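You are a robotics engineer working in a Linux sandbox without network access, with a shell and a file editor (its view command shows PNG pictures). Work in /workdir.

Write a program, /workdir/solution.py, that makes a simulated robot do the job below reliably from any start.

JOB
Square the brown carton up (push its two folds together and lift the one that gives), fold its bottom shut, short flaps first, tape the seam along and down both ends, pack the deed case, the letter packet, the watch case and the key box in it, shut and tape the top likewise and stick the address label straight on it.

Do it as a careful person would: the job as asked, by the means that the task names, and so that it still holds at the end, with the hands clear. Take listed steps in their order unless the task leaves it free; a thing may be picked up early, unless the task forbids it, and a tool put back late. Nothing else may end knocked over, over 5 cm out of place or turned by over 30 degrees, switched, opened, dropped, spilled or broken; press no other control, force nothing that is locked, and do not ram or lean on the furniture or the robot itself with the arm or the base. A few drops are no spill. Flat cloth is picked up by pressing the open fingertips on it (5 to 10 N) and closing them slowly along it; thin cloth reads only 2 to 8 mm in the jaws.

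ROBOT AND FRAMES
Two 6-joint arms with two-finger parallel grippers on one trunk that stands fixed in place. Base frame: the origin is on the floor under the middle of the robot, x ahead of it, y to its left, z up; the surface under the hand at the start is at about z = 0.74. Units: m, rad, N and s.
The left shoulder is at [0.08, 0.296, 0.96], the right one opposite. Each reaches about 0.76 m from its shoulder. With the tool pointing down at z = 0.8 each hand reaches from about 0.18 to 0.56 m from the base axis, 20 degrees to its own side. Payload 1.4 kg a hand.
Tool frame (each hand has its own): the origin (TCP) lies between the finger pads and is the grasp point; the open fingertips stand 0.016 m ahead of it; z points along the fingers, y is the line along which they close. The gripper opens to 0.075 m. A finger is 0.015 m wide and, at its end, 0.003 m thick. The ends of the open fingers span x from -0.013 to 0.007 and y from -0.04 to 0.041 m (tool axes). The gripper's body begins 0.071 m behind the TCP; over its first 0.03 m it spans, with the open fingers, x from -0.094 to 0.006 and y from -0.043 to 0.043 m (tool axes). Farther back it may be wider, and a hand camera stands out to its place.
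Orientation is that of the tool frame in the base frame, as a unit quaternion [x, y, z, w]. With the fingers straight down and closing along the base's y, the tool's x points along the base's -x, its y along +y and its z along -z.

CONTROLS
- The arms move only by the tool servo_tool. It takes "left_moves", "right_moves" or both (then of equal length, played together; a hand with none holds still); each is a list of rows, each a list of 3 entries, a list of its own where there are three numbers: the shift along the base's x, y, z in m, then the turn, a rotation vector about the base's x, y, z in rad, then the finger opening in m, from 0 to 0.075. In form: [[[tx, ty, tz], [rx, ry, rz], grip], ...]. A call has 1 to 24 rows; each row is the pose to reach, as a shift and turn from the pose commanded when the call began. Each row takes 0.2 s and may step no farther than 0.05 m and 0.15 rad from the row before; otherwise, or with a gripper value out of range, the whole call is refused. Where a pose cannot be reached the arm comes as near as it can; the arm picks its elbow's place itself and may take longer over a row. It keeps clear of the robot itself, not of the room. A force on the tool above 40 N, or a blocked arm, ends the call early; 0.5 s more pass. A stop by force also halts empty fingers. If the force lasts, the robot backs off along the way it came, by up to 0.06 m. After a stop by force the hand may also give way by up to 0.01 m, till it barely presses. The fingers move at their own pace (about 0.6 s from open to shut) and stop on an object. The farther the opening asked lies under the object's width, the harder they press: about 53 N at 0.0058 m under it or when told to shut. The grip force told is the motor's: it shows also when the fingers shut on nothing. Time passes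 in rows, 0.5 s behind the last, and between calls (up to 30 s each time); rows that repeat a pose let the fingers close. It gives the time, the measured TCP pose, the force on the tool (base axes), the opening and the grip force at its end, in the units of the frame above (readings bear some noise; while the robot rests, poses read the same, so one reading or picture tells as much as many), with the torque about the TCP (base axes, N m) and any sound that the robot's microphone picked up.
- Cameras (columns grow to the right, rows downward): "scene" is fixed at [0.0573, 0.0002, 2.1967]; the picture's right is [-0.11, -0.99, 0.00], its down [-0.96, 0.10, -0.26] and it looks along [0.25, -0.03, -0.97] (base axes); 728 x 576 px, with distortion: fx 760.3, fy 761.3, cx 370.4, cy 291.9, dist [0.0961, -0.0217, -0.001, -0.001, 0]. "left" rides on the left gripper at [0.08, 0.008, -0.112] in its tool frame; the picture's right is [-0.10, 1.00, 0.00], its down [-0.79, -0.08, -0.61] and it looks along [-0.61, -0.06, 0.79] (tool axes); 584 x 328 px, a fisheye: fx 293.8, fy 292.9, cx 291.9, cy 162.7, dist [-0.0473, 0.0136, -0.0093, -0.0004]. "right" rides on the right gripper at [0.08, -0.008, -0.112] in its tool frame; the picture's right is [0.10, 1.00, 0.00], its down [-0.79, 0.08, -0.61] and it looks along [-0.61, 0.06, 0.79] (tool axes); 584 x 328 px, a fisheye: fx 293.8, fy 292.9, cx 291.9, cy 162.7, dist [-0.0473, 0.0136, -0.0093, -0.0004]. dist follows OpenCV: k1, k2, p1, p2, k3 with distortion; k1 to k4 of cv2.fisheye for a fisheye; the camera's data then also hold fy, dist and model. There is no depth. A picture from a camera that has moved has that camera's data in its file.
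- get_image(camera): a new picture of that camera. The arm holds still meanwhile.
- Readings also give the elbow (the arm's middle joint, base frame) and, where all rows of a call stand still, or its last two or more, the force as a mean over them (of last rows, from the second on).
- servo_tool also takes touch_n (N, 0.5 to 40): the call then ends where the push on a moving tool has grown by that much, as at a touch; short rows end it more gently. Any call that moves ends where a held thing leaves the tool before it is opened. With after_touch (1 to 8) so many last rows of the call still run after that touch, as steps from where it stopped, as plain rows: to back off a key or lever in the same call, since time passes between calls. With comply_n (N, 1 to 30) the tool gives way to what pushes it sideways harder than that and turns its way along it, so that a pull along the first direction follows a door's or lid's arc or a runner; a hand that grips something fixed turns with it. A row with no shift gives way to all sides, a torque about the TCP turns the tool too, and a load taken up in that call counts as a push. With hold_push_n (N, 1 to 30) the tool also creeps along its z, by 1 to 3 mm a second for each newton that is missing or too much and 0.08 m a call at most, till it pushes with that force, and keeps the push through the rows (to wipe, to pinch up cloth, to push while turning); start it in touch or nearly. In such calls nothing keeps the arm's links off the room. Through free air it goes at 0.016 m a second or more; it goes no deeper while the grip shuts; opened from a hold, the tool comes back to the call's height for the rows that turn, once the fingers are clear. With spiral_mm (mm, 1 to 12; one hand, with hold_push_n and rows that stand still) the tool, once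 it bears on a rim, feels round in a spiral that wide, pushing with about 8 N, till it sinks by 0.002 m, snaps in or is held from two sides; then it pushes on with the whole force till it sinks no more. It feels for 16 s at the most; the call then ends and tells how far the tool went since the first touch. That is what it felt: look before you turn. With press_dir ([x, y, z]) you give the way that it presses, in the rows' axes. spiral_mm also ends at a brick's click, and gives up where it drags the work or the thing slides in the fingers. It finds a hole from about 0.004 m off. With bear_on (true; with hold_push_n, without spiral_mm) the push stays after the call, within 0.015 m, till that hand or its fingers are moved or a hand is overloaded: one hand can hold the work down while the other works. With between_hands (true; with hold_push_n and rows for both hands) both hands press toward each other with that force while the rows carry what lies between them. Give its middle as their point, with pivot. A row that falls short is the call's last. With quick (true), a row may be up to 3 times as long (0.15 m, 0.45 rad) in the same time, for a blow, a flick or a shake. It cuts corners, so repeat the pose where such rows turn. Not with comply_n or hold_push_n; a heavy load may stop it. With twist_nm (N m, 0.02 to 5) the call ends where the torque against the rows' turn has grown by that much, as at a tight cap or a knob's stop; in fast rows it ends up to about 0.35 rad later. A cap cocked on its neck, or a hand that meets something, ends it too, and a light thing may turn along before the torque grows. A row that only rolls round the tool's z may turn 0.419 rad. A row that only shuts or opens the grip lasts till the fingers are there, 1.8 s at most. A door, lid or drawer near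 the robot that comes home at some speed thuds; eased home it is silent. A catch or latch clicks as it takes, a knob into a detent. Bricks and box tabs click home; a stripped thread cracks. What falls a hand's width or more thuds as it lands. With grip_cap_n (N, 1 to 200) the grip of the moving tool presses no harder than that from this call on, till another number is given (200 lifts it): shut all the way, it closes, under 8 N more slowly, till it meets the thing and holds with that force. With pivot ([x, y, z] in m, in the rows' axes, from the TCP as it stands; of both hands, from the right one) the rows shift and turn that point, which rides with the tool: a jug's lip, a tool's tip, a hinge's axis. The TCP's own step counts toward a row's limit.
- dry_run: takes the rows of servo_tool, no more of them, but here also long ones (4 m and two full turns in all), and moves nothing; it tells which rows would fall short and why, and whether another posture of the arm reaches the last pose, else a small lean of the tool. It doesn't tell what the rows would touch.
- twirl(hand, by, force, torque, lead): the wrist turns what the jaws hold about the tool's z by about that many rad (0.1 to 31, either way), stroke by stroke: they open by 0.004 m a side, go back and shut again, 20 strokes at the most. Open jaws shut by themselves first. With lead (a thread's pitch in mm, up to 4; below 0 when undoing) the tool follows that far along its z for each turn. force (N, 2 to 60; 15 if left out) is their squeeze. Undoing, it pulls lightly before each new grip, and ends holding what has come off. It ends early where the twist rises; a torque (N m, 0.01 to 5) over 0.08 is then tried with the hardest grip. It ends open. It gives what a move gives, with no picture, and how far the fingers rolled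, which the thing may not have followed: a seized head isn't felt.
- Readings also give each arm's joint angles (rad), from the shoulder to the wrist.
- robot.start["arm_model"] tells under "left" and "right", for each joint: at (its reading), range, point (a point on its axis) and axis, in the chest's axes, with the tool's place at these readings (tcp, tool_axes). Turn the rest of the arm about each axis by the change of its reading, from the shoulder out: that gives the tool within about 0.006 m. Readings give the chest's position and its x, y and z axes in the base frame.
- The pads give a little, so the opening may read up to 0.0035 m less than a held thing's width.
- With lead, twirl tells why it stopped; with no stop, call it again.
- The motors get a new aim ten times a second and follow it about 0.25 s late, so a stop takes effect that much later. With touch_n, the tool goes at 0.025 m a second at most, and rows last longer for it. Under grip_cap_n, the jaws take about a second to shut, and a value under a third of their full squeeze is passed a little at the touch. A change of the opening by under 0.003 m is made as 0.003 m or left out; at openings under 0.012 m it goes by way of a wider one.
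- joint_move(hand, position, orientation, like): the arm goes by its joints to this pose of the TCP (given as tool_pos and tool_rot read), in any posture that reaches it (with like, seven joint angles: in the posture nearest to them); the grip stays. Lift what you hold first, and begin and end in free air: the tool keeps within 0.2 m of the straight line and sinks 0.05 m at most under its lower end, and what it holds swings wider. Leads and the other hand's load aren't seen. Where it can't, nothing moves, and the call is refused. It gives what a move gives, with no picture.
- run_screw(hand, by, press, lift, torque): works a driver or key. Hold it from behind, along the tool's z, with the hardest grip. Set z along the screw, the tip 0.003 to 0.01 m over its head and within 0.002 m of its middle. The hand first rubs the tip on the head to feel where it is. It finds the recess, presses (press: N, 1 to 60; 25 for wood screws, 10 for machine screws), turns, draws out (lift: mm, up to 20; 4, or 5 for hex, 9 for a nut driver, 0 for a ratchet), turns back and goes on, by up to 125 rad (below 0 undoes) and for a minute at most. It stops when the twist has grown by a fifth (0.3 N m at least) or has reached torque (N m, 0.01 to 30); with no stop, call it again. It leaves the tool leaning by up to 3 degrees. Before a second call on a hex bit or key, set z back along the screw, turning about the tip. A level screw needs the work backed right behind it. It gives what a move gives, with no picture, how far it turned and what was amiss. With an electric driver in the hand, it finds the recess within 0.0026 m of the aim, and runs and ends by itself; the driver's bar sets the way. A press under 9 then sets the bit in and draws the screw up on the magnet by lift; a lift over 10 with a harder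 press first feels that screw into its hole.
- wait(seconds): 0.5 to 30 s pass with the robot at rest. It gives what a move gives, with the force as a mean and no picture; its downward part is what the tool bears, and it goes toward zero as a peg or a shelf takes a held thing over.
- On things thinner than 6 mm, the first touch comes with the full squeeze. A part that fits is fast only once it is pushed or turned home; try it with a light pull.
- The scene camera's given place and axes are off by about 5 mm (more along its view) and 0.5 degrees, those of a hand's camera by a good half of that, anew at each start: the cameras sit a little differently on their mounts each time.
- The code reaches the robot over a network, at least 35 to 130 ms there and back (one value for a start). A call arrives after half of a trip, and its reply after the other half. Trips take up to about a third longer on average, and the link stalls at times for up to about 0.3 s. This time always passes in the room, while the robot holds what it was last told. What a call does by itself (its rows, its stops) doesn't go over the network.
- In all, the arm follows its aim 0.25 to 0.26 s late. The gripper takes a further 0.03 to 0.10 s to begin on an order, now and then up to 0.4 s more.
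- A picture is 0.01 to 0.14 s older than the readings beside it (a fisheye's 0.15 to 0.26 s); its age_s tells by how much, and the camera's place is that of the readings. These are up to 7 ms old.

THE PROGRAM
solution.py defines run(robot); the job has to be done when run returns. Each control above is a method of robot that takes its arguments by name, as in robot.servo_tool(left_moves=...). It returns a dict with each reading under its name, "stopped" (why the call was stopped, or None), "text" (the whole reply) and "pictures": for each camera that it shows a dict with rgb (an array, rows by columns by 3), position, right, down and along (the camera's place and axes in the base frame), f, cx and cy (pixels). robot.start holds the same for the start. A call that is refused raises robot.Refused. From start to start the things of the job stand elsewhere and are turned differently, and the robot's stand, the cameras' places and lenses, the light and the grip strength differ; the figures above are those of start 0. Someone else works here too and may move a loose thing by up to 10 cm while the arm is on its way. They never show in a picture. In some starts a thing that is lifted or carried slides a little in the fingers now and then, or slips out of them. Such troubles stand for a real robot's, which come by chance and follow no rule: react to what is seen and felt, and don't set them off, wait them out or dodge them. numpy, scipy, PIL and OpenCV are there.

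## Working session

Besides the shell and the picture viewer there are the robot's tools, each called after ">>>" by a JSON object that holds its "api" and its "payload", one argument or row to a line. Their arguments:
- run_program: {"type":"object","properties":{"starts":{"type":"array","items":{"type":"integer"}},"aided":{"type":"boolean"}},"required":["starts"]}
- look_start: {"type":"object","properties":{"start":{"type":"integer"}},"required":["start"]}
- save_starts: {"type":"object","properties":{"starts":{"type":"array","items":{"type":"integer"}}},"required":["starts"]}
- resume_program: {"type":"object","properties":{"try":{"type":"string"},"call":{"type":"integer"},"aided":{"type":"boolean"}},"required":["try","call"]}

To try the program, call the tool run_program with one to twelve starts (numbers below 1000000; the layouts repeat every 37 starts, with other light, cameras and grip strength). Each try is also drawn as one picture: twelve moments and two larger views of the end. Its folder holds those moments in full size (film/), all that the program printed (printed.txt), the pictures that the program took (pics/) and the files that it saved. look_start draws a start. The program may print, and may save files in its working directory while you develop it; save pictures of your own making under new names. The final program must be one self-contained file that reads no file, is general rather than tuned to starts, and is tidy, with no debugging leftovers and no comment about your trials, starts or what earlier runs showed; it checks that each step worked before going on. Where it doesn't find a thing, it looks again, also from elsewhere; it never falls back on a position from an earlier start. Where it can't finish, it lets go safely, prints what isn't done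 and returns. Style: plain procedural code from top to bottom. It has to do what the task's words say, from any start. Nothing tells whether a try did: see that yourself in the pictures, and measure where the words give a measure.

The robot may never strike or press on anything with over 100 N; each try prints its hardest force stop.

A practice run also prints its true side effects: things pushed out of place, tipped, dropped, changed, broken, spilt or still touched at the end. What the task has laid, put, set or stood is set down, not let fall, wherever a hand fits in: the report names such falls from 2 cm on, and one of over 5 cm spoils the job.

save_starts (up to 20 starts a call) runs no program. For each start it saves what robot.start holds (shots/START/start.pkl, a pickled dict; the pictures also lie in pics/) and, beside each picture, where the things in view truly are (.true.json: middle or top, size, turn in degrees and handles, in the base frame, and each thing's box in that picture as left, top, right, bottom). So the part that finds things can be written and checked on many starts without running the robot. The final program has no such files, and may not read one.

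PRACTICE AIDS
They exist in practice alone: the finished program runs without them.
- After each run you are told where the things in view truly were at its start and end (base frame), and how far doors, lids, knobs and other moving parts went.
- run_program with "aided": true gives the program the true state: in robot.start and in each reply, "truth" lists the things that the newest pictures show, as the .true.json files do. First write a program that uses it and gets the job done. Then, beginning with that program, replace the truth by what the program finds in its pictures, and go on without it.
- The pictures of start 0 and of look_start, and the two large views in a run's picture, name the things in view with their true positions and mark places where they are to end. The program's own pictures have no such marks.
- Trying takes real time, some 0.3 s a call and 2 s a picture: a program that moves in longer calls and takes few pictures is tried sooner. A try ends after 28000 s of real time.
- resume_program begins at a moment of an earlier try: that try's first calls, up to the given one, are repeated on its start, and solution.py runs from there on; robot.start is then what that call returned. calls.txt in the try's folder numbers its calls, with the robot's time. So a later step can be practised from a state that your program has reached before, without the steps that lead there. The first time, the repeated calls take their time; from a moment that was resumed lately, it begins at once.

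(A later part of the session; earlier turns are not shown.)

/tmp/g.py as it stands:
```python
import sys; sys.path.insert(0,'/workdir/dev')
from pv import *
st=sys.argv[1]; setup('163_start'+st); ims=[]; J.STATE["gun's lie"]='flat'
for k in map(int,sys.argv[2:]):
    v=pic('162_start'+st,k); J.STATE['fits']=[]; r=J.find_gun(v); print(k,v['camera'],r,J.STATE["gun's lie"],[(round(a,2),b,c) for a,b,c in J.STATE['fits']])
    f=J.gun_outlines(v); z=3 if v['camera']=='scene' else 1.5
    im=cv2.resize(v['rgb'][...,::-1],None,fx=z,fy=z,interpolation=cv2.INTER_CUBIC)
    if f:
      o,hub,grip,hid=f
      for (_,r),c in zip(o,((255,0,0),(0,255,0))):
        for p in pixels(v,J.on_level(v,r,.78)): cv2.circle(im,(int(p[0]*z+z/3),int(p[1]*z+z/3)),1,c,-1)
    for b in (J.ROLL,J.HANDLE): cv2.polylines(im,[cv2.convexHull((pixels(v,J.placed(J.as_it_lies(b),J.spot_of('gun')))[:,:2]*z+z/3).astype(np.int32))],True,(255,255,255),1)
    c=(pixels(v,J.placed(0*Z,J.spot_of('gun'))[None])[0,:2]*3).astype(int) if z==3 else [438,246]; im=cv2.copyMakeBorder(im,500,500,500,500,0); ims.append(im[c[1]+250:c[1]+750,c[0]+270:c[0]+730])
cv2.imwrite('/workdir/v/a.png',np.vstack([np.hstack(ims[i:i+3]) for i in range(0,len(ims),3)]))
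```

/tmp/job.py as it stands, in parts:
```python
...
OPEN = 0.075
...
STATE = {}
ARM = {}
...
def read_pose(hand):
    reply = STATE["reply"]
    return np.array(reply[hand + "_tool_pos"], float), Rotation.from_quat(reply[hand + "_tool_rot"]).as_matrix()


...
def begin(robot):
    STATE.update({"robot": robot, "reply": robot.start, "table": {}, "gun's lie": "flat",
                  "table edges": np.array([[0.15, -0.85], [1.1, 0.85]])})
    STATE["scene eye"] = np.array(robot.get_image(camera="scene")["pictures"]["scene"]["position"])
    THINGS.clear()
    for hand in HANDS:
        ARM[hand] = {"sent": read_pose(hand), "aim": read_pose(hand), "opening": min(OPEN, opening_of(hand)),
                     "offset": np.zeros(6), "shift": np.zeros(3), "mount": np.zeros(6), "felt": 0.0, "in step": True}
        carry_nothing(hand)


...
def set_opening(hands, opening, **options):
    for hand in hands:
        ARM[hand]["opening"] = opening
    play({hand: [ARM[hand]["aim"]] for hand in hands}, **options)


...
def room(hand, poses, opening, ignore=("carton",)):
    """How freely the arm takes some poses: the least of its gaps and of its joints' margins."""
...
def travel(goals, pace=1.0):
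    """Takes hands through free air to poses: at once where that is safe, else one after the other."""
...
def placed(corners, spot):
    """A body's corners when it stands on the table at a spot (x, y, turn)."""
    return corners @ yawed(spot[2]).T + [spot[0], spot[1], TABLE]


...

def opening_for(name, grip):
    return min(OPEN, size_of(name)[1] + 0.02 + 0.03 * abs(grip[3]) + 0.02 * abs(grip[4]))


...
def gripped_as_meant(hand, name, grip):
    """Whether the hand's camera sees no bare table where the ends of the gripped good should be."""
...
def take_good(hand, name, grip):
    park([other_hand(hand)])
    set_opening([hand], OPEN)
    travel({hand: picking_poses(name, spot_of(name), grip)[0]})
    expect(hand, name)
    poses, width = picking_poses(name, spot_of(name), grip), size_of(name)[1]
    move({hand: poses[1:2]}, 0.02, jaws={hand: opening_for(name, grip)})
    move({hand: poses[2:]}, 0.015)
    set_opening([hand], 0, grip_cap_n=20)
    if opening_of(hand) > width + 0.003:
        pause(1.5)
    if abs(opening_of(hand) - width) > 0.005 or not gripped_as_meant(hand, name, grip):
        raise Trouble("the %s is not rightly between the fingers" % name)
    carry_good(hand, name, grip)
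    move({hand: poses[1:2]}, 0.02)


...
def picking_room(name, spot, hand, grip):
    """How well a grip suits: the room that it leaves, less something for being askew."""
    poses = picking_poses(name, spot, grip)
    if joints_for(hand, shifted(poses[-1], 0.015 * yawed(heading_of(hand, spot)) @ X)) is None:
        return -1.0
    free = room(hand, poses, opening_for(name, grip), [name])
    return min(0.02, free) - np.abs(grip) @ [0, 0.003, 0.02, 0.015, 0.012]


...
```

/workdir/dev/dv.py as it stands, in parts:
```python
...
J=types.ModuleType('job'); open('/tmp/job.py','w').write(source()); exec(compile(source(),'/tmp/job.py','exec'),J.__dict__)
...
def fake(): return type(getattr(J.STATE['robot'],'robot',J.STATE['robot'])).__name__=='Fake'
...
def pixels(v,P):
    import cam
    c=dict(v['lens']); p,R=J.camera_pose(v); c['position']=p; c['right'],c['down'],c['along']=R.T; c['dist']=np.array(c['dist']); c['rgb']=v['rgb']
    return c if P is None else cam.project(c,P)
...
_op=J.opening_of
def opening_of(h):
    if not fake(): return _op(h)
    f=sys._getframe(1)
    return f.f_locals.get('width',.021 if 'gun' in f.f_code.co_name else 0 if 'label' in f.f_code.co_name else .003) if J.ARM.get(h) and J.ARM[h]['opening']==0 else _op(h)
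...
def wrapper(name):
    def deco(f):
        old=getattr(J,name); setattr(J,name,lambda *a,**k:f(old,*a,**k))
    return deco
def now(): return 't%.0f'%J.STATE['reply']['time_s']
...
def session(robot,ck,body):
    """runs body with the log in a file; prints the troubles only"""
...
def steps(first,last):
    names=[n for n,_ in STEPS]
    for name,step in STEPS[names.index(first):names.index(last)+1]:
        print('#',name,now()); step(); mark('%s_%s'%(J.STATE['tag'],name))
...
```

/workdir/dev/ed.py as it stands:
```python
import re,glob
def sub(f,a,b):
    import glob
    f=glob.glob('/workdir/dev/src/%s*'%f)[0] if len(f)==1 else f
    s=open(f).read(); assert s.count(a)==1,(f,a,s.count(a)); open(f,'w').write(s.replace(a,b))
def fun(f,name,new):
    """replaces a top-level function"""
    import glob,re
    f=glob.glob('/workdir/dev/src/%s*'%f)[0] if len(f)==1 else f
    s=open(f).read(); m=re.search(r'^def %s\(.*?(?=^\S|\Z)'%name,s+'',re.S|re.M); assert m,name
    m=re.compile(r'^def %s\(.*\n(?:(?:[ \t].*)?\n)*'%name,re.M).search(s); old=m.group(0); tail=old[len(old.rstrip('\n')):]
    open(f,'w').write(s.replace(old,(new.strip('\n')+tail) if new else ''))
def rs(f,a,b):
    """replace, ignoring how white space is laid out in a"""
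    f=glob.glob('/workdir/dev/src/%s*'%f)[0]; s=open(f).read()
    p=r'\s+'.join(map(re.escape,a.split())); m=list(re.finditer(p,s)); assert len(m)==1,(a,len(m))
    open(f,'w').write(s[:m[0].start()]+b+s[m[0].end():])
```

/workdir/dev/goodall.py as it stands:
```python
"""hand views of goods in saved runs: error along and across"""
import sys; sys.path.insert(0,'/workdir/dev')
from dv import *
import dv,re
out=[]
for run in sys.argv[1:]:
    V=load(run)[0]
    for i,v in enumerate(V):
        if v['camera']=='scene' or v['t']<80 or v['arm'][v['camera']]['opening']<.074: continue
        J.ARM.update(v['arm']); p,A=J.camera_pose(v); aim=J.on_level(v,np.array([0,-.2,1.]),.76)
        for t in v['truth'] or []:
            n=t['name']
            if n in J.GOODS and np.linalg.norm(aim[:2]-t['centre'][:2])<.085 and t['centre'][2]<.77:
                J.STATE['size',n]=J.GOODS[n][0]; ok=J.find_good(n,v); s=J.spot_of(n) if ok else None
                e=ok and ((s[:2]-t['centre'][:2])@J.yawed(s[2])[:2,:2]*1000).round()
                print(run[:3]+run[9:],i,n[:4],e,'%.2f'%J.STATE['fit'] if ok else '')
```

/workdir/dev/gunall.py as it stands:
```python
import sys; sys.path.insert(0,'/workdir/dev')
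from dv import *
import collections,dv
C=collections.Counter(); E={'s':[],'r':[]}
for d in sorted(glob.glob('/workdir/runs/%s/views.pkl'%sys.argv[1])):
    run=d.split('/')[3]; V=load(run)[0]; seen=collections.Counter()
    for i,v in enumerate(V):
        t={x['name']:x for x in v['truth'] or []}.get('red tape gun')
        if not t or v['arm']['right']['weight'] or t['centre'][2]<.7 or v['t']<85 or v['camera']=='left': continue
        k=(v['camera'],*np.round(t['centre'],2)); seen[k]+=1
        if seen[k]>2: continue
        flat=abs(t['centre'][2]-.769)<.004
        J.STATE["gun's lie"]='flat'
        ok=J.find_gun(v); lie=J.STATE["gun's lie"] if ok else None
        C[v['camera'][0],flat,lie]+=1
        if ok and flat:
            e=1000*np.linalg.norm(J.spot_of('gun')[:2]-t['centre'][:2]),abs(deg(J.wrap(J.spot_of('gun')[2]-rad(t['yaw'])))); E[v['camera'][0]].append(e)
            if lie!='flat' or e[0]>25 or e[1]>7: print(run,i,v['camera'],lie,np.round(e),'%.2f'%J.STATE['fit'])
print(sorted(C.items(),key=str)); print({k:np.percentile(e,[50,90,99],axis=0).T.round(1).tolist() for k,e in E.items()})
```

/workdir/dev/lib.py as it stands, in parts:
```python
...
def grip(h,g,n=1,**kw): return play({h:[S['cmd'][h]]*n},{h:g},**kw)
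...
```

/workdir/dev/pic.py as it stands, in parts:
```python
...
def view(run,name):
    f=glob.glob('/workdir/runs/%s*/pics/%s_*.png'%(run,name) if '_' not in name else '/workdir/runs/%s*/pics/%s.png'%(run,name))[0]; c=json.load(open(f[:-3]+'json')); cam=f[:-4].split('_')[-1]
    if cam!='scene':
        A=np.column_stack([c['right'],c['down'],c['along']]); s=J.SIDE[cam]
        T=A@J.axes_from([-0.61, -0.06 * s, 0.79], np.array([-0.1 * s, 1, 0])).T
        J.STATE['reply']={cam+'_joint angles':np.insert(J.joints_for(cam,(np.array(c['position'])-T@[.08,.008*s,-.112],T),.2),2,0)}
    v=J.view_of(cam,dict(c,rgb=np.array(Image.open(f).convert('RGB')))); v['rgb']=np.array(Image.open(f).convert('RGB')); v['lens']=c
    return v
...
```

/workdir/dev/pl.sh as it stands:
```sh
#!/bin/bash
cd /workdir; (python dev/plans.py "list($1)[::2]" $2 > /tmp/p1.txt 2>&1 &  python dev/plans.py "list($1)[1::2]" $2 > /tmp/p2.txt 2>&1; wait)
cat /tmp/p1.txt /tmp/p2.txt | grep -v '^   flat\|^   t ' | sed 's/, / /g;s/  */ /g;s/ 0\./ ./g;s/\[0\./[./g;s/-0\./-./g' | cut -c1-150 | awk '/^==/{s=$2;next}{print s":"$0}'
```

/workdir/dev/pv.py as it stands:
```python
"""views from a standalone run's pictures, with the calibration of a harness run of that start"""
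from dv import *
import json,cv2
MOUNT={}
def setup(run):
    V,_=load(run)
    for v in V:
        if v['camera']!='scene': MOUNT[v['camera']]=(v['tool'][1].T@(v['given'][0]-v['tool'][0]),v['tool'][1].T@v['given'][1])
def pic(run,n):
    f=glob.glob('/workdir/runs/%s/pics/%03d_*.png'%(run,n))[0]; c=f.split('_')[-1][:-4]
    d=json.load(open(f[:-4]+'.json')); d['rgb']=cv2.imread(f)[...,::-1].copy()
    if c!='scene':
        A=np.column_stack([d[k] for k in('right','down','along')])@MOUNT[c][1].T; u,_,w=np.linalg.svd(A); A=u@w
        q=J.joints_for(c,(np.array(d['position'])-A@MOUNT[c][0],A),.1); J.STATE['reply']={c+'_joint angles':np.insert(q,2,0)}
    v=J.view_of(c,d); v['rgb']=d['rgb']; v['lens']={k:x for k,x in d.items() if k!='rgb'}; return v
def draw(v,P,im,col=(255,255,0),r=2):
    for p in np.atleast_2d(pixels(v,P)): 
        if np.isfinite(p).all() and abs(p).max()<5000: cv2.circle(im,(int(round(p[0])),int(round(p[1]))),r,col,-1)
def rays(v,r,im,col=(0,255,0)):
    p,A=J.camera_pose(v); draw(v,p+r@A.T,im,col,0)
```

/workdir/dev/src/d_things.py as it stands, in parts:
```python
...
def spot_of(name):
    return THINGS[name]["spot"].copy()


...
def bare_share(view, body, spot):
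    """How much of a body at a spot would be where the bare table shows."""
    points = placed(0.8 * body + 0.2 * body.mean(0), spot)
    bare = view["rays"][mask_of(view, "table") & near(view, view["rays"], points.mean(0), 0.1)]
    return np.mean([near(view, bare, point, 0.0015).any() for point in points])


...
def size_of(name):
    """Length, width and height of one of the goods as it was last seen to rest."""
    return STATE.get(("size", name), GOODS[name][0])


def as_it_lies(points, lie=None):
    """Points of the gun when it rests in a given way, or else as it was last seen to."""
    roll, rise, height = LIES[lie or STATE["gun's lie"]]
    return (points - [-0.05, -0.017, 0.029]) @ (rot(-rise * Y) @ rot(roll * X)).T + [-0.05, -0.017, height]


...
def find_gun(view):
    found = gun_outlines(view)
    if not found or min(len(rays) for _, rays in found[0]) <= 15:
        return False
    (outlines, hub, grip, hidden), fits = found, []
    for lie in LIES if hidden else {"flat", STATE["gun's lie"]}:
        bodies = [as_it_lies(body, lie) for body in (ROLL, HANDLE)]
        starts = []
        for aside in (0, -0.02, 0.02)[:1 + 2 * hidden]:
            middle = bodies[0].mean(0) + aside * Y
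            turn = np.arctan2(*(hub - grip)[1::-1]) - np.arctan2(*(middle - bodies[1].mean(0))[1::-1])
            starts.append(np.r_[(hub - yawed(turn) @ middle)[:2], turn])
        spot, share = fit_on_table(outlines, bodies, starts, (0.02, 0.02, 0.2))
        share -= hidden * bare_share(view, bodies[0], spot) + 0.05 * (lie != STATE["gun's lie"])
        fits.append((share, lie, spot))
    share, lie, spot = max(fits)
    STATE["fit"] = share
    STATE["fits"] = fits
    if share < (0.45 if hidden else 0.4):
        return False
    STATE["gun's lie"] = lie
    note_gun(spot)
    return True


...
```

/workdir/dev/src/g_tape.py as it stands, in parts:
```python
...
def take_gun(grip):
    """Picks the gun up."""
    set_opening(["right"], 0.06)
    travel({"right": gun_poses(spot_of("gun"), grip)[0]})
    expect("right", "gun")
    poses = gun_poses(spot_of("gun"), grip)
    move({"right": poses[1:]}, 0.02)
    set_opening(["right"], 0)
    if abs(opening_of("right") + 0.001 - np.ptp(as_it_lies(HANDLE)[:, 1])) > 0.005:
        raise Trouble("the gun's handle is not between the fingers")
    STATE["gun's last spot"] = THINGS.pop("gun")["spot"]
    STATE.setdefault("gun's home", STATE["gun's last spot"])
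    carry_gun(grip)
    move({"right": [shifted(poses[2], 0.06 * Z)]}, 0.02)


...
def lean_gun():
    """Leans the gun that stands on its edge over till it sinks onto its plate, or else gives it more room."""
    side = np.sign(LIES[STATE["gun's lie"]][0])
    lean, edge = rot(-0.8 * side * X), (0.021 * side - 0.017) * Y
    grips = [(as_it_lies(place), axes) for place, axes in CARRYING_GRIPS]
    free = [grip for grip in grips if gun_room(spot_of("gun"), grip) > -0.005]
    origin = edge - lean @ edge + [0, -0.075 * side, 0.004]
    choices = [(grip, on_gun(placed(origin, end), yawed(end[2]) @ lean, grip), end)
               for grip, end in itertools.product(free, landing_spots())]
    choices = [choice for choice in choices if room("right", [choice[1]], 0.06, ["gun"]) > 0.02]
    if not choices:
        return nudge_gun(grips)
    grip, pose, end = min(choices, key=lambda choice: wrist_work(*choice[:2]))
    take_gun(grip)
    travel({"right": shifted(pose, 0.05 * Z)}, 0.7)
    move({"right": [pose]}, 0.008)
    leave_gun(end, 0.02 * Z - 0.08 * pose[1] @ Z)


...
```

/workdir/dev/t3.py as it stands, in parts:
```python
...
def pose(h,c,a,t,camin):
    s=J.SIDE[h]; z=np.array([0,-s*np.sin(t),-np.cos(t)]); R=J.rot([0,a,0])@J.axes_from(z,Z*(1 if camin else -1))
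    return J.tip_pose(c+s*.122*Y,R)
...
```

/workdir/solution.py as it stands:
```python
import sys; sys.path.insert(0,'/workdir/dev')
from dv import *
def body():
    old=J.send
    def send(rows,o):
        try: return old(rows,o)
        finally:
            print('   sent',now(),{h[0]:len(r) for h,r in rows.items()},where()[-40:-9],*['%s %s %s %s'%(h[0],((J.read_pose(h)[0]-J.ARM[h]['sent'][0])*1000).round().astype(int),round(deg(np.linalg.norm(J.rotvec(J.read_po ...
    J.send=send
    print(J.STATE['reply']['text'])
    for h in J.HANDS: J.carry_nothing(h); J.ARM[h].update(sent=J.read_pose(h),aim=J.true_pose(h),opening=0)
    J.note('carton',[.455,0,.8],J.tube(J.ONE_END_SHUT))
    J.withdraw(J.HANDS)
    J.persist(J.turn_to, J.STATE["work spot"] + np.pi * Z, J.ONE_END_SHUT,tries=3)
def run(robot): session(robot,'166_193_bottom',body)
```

View /workdir/v/a.png

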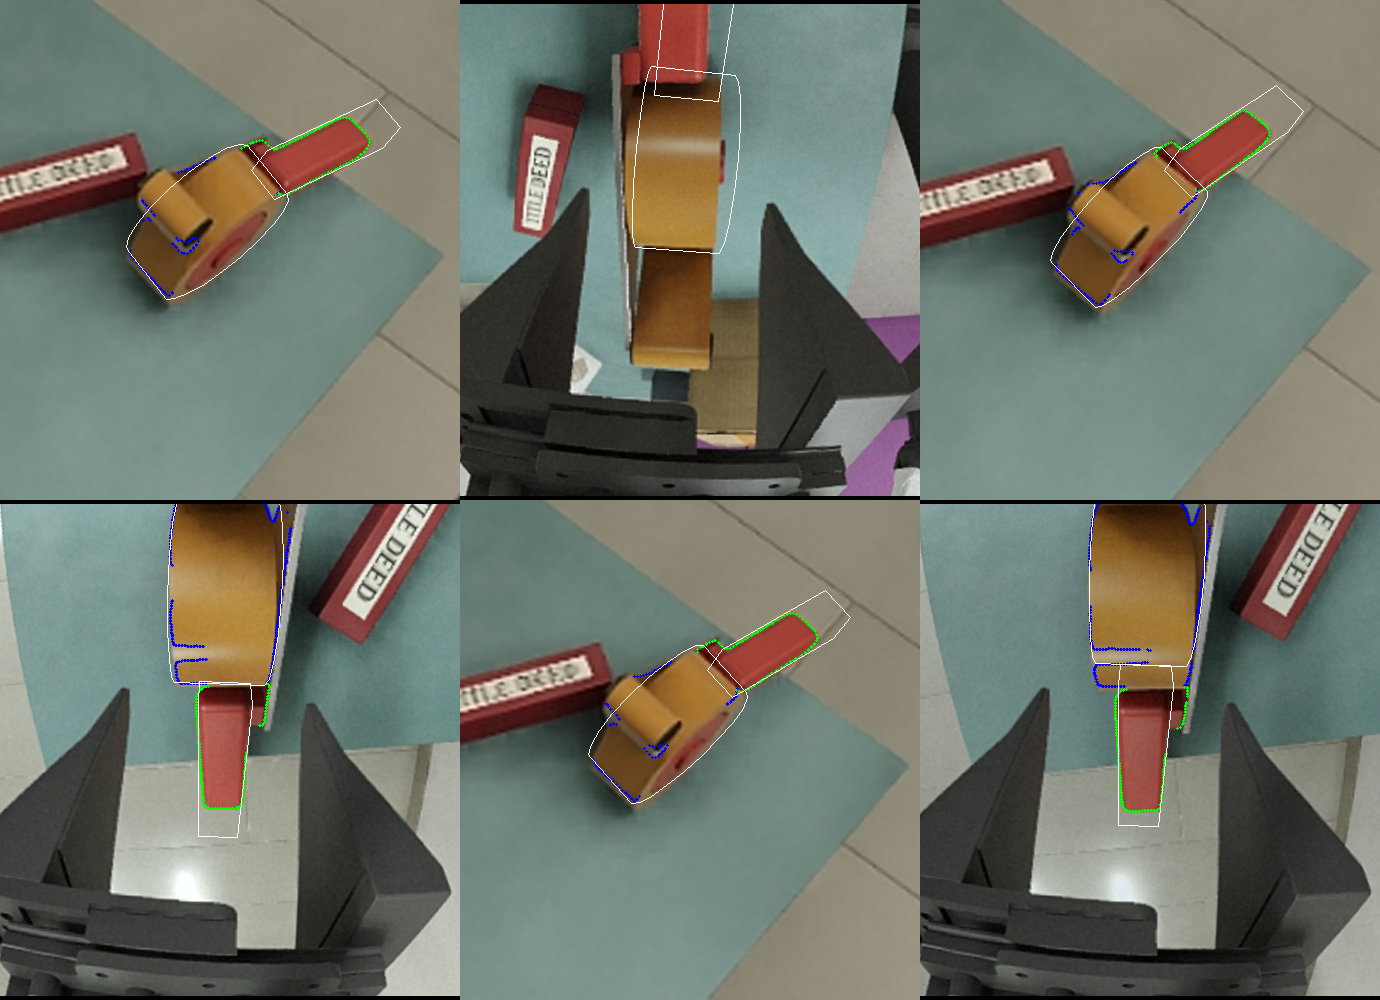

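```bash
cd /workdir && python3 - <<'E'
import sys; sys.path.insert(0,'dev')
from ed import *
rs('d','''LIES = {"flat": (0, 0, 0.029), "upturned": (np.pi, 0.08, 0.022),
        "on its back": (-np.pi / 2, 0.3, 0.054), "on its belly": (np.pi / 2, 0.11, 0.023)}''',
'''# It rolls back where the handle hangs over the table's edge.
LIES = {"flat": (0, 0, 0.029), "upturned": (np.pi, 0.08, 0.022), "on its belly": (np.pi / 2, 0.11, 0.023),
        "on its back": (-np.pi / 2, 0.3, 0.054), "rolled back": (-np.pi / 2, 0.5, 0.037),
        "rolled far back": (-np.pi / 2, 0.7, 0.021)}''')
E
python3 /tmp/g.py 196 294 298 309 313 323 327 | sed 's/np.float64//g;s/array//g'; cp v/a.png v/b.png; cat runs/162_start189/printed.txt; python3 dev/at.py 162_start189 415 500 4 0.5
```

```text
294 scene True rolled back [((0.25), 'flat', ([ 0.416, -0.51 ,  1.218])), ((-0.07), 'upturned', ([ 0.383, -0.516,  1.625])), ((0.54), 'on its belly', ([ 0.411, -0.491,  1.375])), ((0.61), 'on its back', ([ 0.41 , -0.496,  1.294])), ((0.62), 'rolled back', ([ 0.413, -0.497,  1.373])), ((0.38), 'rolled far back', ([ 0.419, -0.495,  1.443]))]
298 right False rolled back []
309 scene True rolled back [((0.13), 'flat', ([ 0.427, -0.513,  1.368])), ((-0.06), 'upturned', ([ 0.396, -0.531,  1.858])), ((0.56), 'on its belly', ([ 0.421, -0.497,  1.508])), ((0.57), 'on its back', ([ 0.421, -0.502,  1.42 ])), ((0.71), 'rolled back', ([ 0.424, -0.502,  1.483])), ((0.42), 'rolled far back', ([ 0.429, -0.498,  1.541]))]
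313 right True on its belly [((-0.19), 'flat', ([ 0.443, -0.5  ,  1.345])), ((0.01), 'upturned', ([ 0.42 , -0.496,  1.534])), ((0.47), 'on its belly', ([ 0.424, -0.49 ,  1.527])), ((0.46), 'on its back', ([ 0.428, -0.496,  1.475])), ((0.42), 'rolled back', ([ 0.428, -0.494,  1.483])), ((0.38), 'rolled far back', ([ 0.428, -0.489,  1.463]))]
323 scene True rolled back [((0.15), 'flat', ([ 0.424, -0.511,  1.325])), ((-0.08), 'upturned', ([ 0.392, -0.516,  1.689])), ((0.63), 'on its belly', ([ 0.42 , -0.495,  1.438])), ((0.59), 'on its back', ([ 0.418, -0.501,  1.366])), ((0.68), 'rolled back', ([ 0.421, -0.501,  1.437])), ((0.4), 'rolled far back', ([ 0.426, -0.497,  1.509]))]
327 right True on its back [((-0.25), 'flat', ([ 0.427, -0.482,  1.408])), ((-0.01), 'upturned', ([ 0.417, -0.49 ,  1.487])), ((0.41), 'on its belly', ([ 0.424, -0.475,  1.472])), ((0.47), 'on its back', ([ 0.428, -0.482,  1.42 ])), ((0.38), 'rolled back', ([ 0.427, -0.493,  1.427])), ((0.36), 'rolled far back', ([ 0.426, -0.487,  1.406]))]
At 417 s: trying again, because a thing has slipped out of the right hand.
At 438 s: trying again, because the gun's handle is not between the fingers.
At 459 s: trying again, because the gun's handle is not between the fingers.
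At 689 s: trying again, because the watch case is not rightly between the fingers.
At 713 s: trying again, because the watch case is not rightly between the fingers.
At 737 s: trying again, because the watch case is not rightly between the fingers.
At 760 s: trying again, because the watch case is not rightly between the fingers.
At 785 s: trying again, because the watch case is not rightly between the fingers.
The carton is packed, taped and labelled.
182 182
279_scene 427 | 283_right 434 | 284_scene 435 | 291_scene 444 | 292_scene 444 | 294_scene 448 | 298_right 456 | 299_scene 456 | 306_scene 465 | 307_scene 465 | 311_right 473 | 317_right 484 | 324_right 493 | 
```

View /workdir/v/b.png

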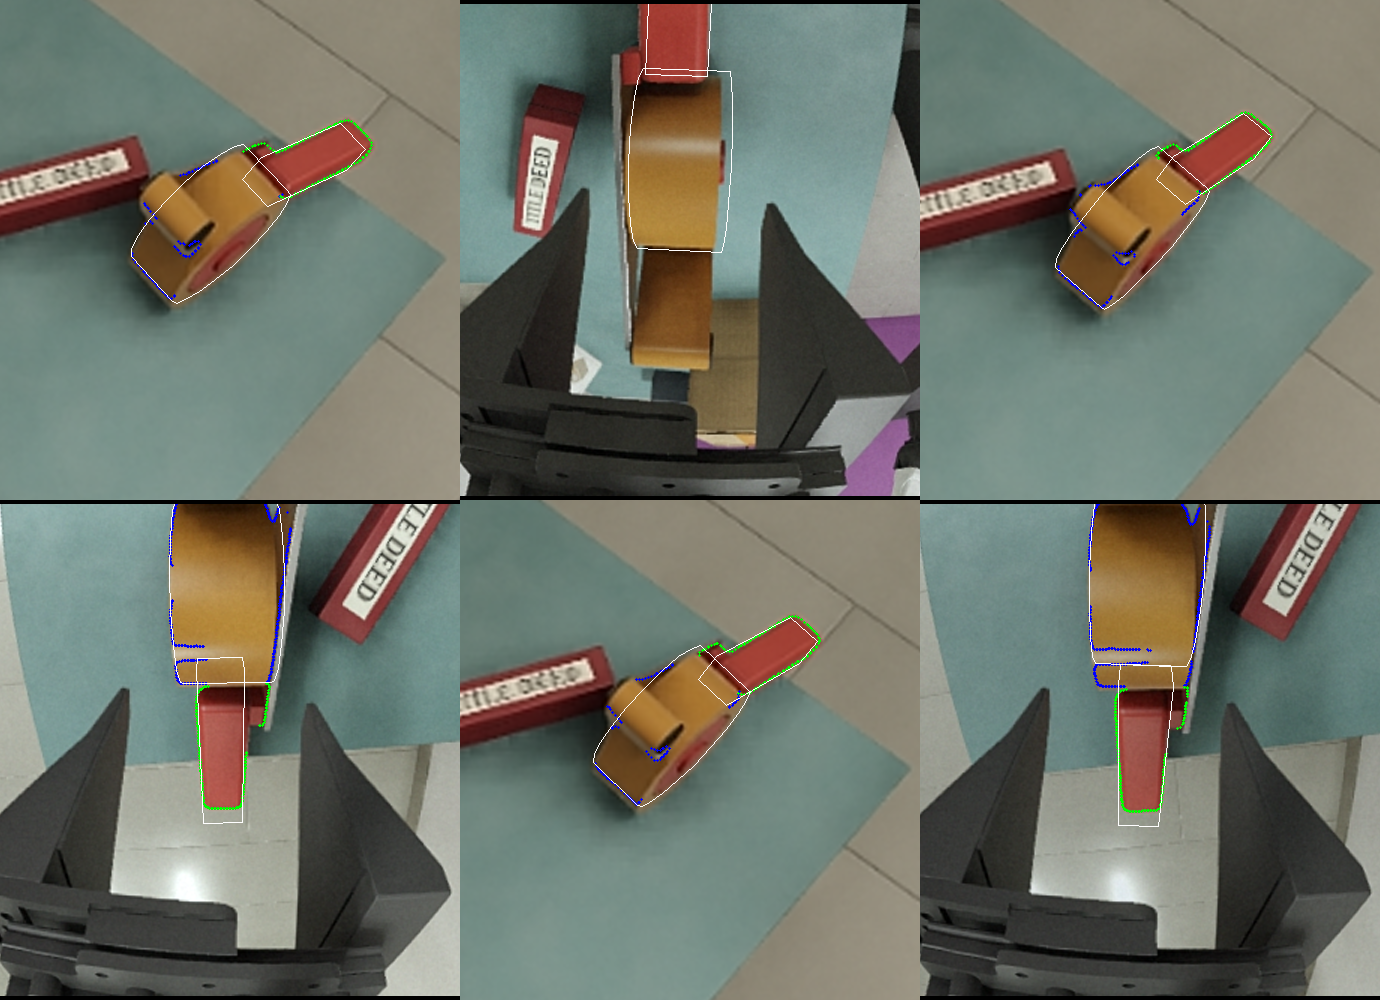

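View /workdir/v/a.png

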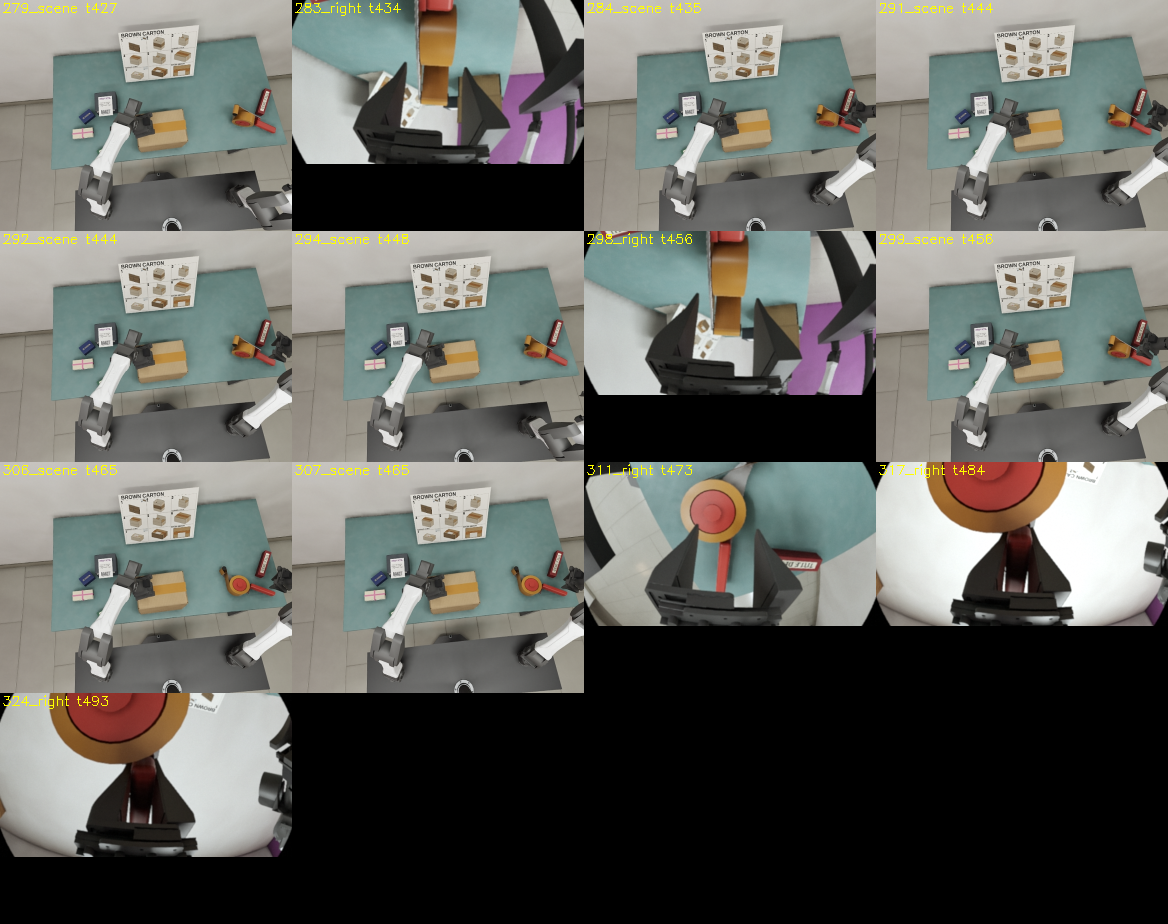

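```bash
cd /workdir && ls runs/162_start189 && cat > /tmp/g2.py <<'E'
import sys; sys.path.insert(0,'/workdir/dev')
from pv import *
ims=[]
for st,a,b in ((196,294,298),(196,309,313),(189,279,283),(189,294,298)):
    setup('163_start%d'%st); J.STATE["gun's lie"]='flat'; v=pic('162_start%d'%st,a); J.find_gun(v); print(J.STATE["gun's lie"],[(round(a,2),b) for a,b,c in J.STATE['fits']],J.spot_of('gun'))
    col=[]
    for v,z in ((v,6),(pic('162_start%d'%st,b),1.5)):
        im=cv2.resize(v['rgb'][...,::-1],None,fx=z,fy=z,interpolation=cv2.INTER_CUBIC)
        for x in np.arange(-.15,-.02,.01):
            for zz in (0,.044):
                p=pixels(v,J.placed(J.as_it_lies(np.array([[x,-.017,zz]])),J.spot_of('gun')))[0]*z+z/3; cv2.circle(im,(int(p[0]),int(p[1])),2,(0,255,0) if round(x*100)%5 else (255,0,0),-1)
        c=(pixels(v,J.placed(-.03*X+.03*Z,J.spot_of('gun'))[None])[0,:2]*z).astype(int) if z>2 else [438,246]; im=cv2.copyMakeBorder(im,700,700,700,700,0); col.append(im[c[1]+450:c[1]+950,c[0]+500:c[0]+900])
    ims.append(np.vstack(col))
cv2.imwrite('/workdir/v/a.png',np.hstack(ims))
E
python3 /tmp/g2.py | sed 's/np.float64//g;s/array//g'
```

```text
calls.txt
film
film.png
pics
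printed.txt
solution.py
rolled back [((0.25), 'flat'), ((-0.07), 'upturned'), ((0.54), 'on its belly'), ((0.61), 'on its back'), ((0.62), 'rolled back'), ((0.38), 'rolled far back')] [ 0.413 -0.497  1.373]
rolled back [((0.18), 'flat'), ((-0.06), 'upturned'), ((0.56), 'on its belly'), ((0.57), 'on its back'), ((0.66), 'rolled back'), ((0.42), 'rolled far back')] [ 0.424 -0.502  1.483]
on its back [((0.51), 'flat'), ((0.3), 'upturned'), ((0.56), 'on its belly'), ((0.75), 'on its back'), ((0.61), 'rolled back'), ((0.43), 'rolled far back')] [ 0.414 -0.488  1.119]
on its back [((0.5), 'flat'), ((0.3), 'upturned'), ((0.51), 'on its belly'), ((0.77), 'on its back'), ((0.63), 'rolled back'), ((0.44), 'rolled far back')] [ 0.412 -0.487  1.066]
```

View /workdir/v/a.png

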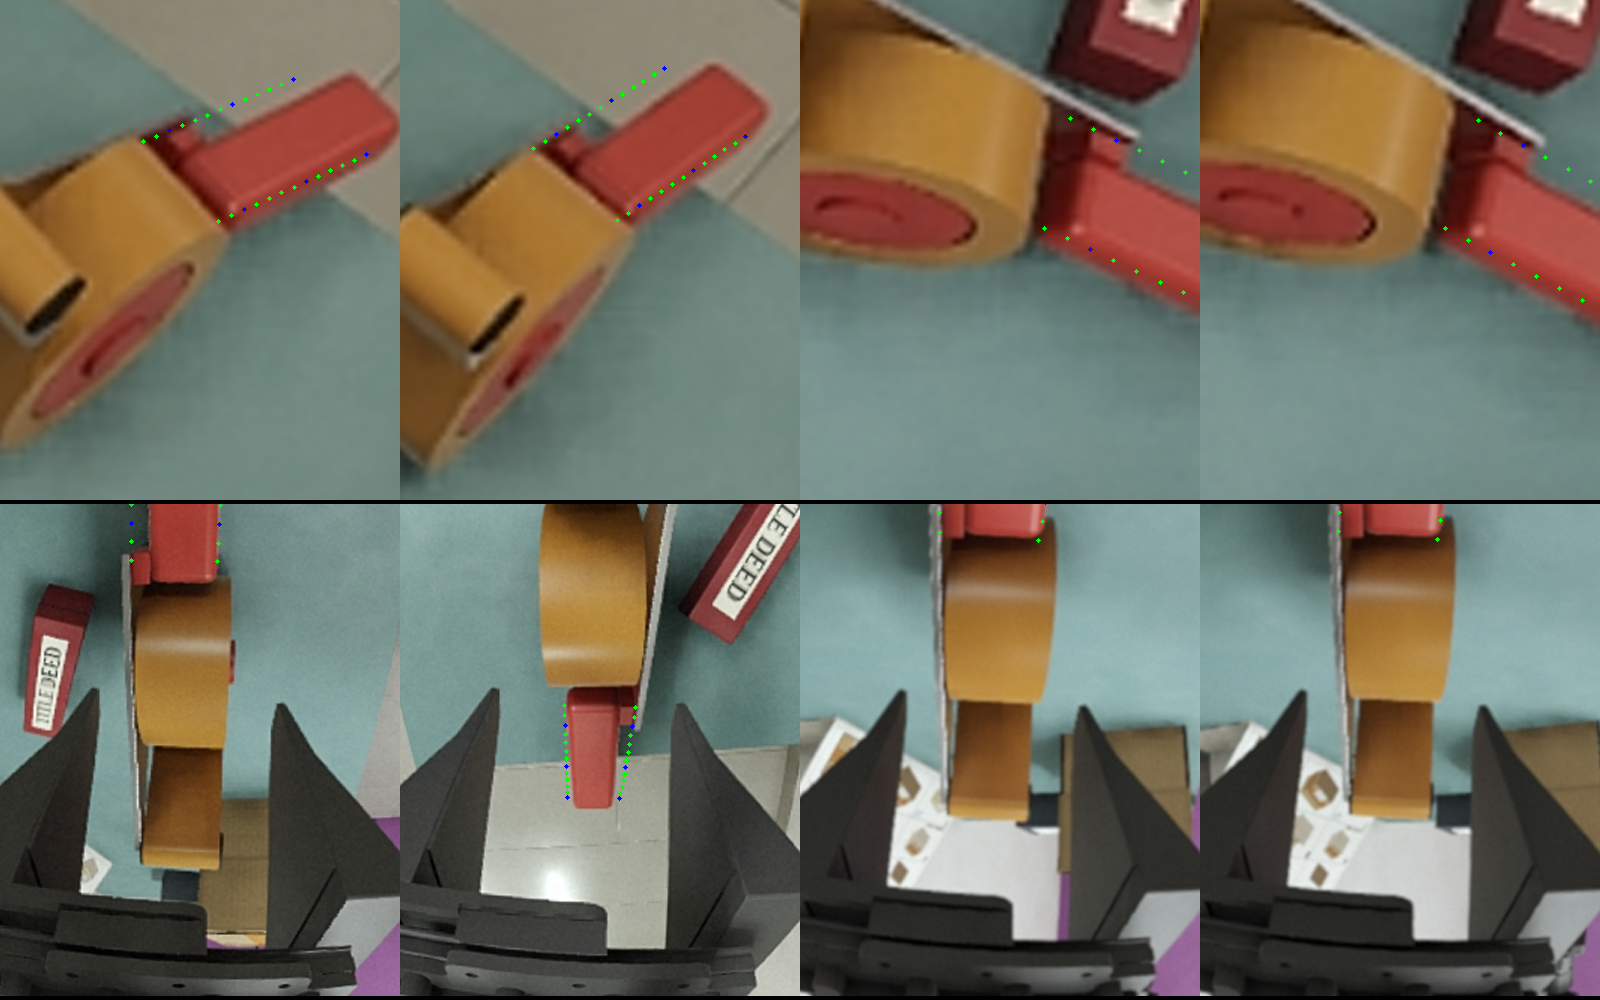

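```bash
cd /workdir && python3 - <<'E'
import sys; sys.path.insert(0,'dev')
from ed import *
rs('d',''', "rolled back": (-np.pi / 2, 0.5, 0.037),
        "rolled far back": (-np.pi / 2, 0.7, 0.021)}''',''', "rolled back": (-np.pi / 2, 0.52, 0.035)}''')
sub('d','''        share -= hidden * bare_share(view, bodies[0], spot) + 0.05 * (lie != STATE["gun's lie"])
        fits.append((share, lie, spot))''','''        doubt = (lie != STATE["gun's lie"]) * (0.12 if view["camera"] in HANDS else 0.05)
        fits.append((share - hidden * bare_share(view, bodies[0], spot) - doubt, lie, spot))''')
sub('d','''    STATE["fits"] = fits\n''','')
sub('g','''    set_opening(["right"], 0.06)
    travel({"right": gun_poses''','''    flat = STATE["gun's lie"] == "flat"
    set_opening(["right"], 0.06 if flat else 0.07)
    travel({"right": gun_poses''')
sub('g','''    if abs(opening_of("right") + 0.001 - np.ptp(as_it_lies(HANDLE)[:, 1])) > 0.005:''','''    if not -0.006 < opening_of("right") - np.ptp(as_it_lies(HANDLE)[:, 1]) < (0.004 if flat else 0.018):''')
sub('g','''    grips = [(as_it_lies(place), axes) for place, axes in CARRYING_GRIPS]''','''    x, y, z = as_it_lies(HANDLE.mean(0))
    grips = [(np.array([x, y, np.clip(z, 0.024, 0.036)]), axes) for _, axes in CARRYING_GRIPS]''')
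E
python3 dev/at.py 162_start189 670 800 4 0.6 left; cp v/a.png v/b.png; python3 dev/at.py 162_start189 670 715 3 0.6 scene
```

```text
182 182
437_left 683 | 455_left 706 | 473_left 730 | 491_left 753 | 509_left 777 | 182 182
430_scene 672 | 431_scene 673 | 447_scene 697 | 449_scene 700 | 450_scene 700 | 
```

View /workdir/v/b.png

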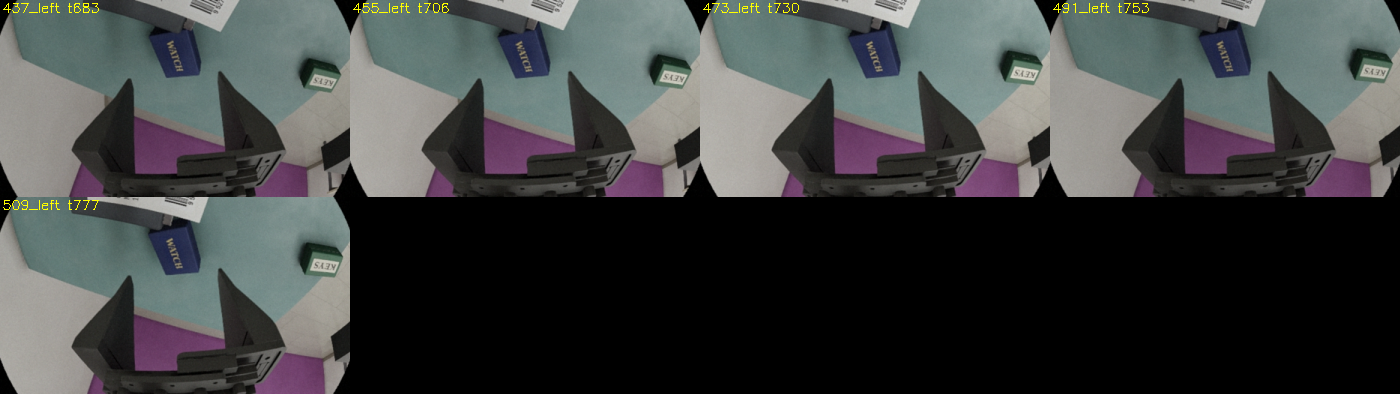

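```bash
cd /workdir && python3 - <<'E'
import sys; sys.path.insert(0,'dev')
from ed import *
fun('h','opening_for','''
def skewed_width(name, grip):
    return size_of(name)[1] + 0.03 * abs(grip[3]) + 0.02 * abs(grip[4])


def opening_for(name, grip):
    return min(OPEN, skewed_width(name, grip) + 0.02)
''')
sub('h','''    if abs(opening_of(hand) - width) > 0.005 or not gripped_as_meant(hand, name, grip):
''','''    if not (width - 0.005 < opening_of(hand) < skewed_width(name, grip) + 0.005 and gripped_as_meant(hand, name, grip)):
        if any(grip[3:]):
            STATE["missed skews"].append((name, *grip[3:]))
''')
sub('h','''    """How well a grip suits: the room that it leaves, less something for being askew."""''','''    """How well a grip suits: the room that it leaves, less something for being askew or having missed."""''')
sub('h','''    free = room(hand, poses, opening_for(name, grip), [name])
    return min(0.02, free) - np.abs(grip) @ [0, 0.003, 0.02, 0.015, 0.012]''','''    free = min(0.02, room(hand, poses, opening_for(name, grip), [name]))
    return free - np.abs(grip) @ [0, 0.003, 0.02, 0.015, 0.012] - 0.01 * STATE["missed skews"].count((name, *grip[3:]))''')
sub('a','''"gun's lie": "flat",
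''','''"gun's lie": "flat", "missed skews": [],
''')
open('dev/dv.py','a').write('''
@wrapper('send_joints')
def _(f,h,pose):
    e=lambda:((J.read_pose(h)[0]-pose[0])*1000).round(); a=e(); t=J.STATE['reply']['time_s']
    try: f(h,pose)
    except J.STATE['robot'].Refused as x: print('   JM refused',x); raise
    print('   JM',now(),h[0],a,e(),'%.1fs'%(J.STATE['reply']['time_s']-t),'held' if len(J.ARM[h]['held balls']) else '',J.STATE['reply'][h+'_gripper_width'])
@wrapper('set_opening')
def _(f,hs,o,**k):
    f(hs,o,**k)
    if o==0 and not fake() and _op(list(hs)[0])>.01: print('   jaws',_op(list(hs)[0]))
''')
E
python3 dev/wrapl.py; awk 'length>120' dev/src/*.py; (time dev/pl.sh '[4,11]') 2>&1 | grep 'TROUB\|!!\|WARN\|Error\|JM\|real\|FAIL' | head; ls -d runs/16[01]* | head -30 | tr '\n' ' '
```

```text
4: JM t194 r [-. . .] [. . .] 1.0s held .0
4: JM t319 r [. . .] [. . .] 1.0s held .0
4: JM t632 r [ . -. .] [. . .] 1.0s held .0
4: JM t757 r [. . .] [. . .] 1.0s held .0
4: JM t882 r [. . .] [. . .] 1.0s held .0
11: JM t198 r [ . -. .] [. . .] 1.0s held .0
11: JM t321 r [ . -. .] [. . .] 1.0s held .0
11: JM t653 r [ . -. .] [. . .] 1.0s held .0
11: JM t776 r [. . .] [. . .] 1.0s held .0
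11: JM t914 r [. . .] [. . .] 1.0s held .0
runs/160_start167 runs/160_start176 runs/160_start177 runs/160_start179 runs/160_start180 runs/160_start181 runs/160_start182 runs/160_start183 runs/161_start176 runs/161_start179 runs/161_start180 runs/161_start181 runs/161_start183 runs/161_start184 runs/161_start185 runs/161_start186 
```

```bash
cd /workdir && (time python3 dev/goodall.py 161_start176 161_start179 161_start180 161_start181 161_start183 161_start184 161_start185 161_start186 | awk '{printf "%s; ",$0}') > /tmp/o1 2>&1 & (cd /workdir; time python3 dev/gunall.py '161_start18[0-4]') 2>&1 | tail -12; wait; cat /tmp/o1
```

```text
[(('r', True, 'flat'), 21), (('r', True, None), 13), (('s', True, 'flat'), 32), (('s', True, None), 3)]
{'s': [[8.7, 10.2, 10.6], [1.9, 3.4, 4.5]], 'r': [[6.7, 9.1, 10.5], [1.9, 2.5, 2.9]]}

real	0m17.654s
user	0m15.804s
sys	0m1.400s
161176 21 deed [ -1. -12.] 0.57; 161176 24 deed [ -1. -11.] 0.57; 161176 29 deed [ -4. -10.] 0.58; 161176 33 deed [ -4. -10.] 0.57; 161176 38 lett [ 1. -1.] 0.71; 161176 39 lett [-3. -3.] 0.66; 161176 44 lett [-0. -4.] 0.70; 161176 97 deed False ; 161176 102 deed [ -5. -11.] 0.56; 161176 111 lett [-2. -6.] 0.71; 161176 119 watc [ 7. -2.] 0.81; 161176 126 key  [ 6. -1.] 0.81; 161176 133 key  [5. 0.] 0.82; 161176 140 key  [5. 1.] 0.83; 161176 144 key  [1. 1.] 1.00; 161176 146 key  [7. 1.] 0.82; 161176 149 deed False ; 161176 149 lett False ; 161176 154 key  [4. 5.] 0.72; 161179 31 lett [-11.  -4.] 0.91; 161179 38 deed [-7. -7.] 0.97; 161179 89 deed [ -6. -10.] 1.00; 161179 97 lett [-6. -1.] 0.73; 161179 104 watc [-12.  -7.] 0.80; 161179 111 key  [ 4. 11.] 0.82; 161180 70 deed [ 1. -5.] 0.97; 161180 76 lett [-4.  6.] 0.64; 161180 81 lett [-4.  6.] 0.79; 161180 87 watc [-12.  -3.] 0.78; 161180 93 key  [-3.  1.]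 0.81; 161181 19 deed [-0. -7.] 0.65; 161181 22 lett [-1.  2.] 0.76; 161181 25 key  [ 3. -1.] 0.75; 161181 79 deed False ; 161181 84 deed False ; 161181 91 lett [ 0. -2.] 0.60; 161181 98 watc [-5.  2.] 0.75; 161181 104 key  [ 1. -4.] 0.72; 161183 19 deed [  2. -11.] 0.58; 161183 23 key  [-10.  -2.] 0.78; 161183 75 deed [  0. -13.] 0.72; 161183 80 deed [  2. -11.] 0.70; 161183 86 lett [-4. 11.] 0.64; 161183 92 watc [-9. -1.] 0.58; 161183 97 watc [-10.  -0.] 0.56; 161183 102 watc [-10.  -1.] 0.58; 161183 102 key  [ 4. 11.] 0.68; 161183 109 key  [ 1. 11.] 0.78; 161184 19 deed [ 2. -6.] 0.92; 161184 72 deed [ 3. -5.] 0.92; 161184 78 lett [ 6. -3.] 0.50; 161184 84 watc [ 8. -5.] 0.82; 161184 90 key  [-2.  5.] 0.80; 161185 19 deed [-6. -8.] 0.99; 161185 22 lett [3. 3.] 0.51; 161185 79 deed [-8. -6.] 0.97; 161185 85 lett [-3. -2.] 0.56; 161185 91 watc [-2.  3.] 0.77; 161185 97 key  [ 4. -1.] 0.81; 161186 19 deed [-10. -13.] 0.81; 161186 22 key  [-3. -5.] 0.67; 161186 79 deed [-14. -11.] 0.99; 161186 85 lett [-3. -6.] 0.68; 161186 91 watc [-2. -5.] 0.77; 161186 97 key  [-1.  5.] 0.81; 
real	0m17.794s
user	0m15.746s
sys	0m1.558s
```

```bash
cd /workdir && cat > solution.py <<'E'
import sys; sys.path.insert(0,'/workdir/dev')
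from dv import *
@wrapper('travel')
def _(f,goals,*a):
    if J.STATE['tag'].endswith('191'):
        for h in goals: J.ARM[h]['in step']=False
    return f(goals,*a)
def body():
    t=J.STATE['tag'][-3:]
    steps('look_round',{'190':'bottom','196':'tape1','191':'pack','189':'pack'}.get(t,'return_gun'))
def run(robot): session(robot,None,body)
E
```

```text
(no output)
```

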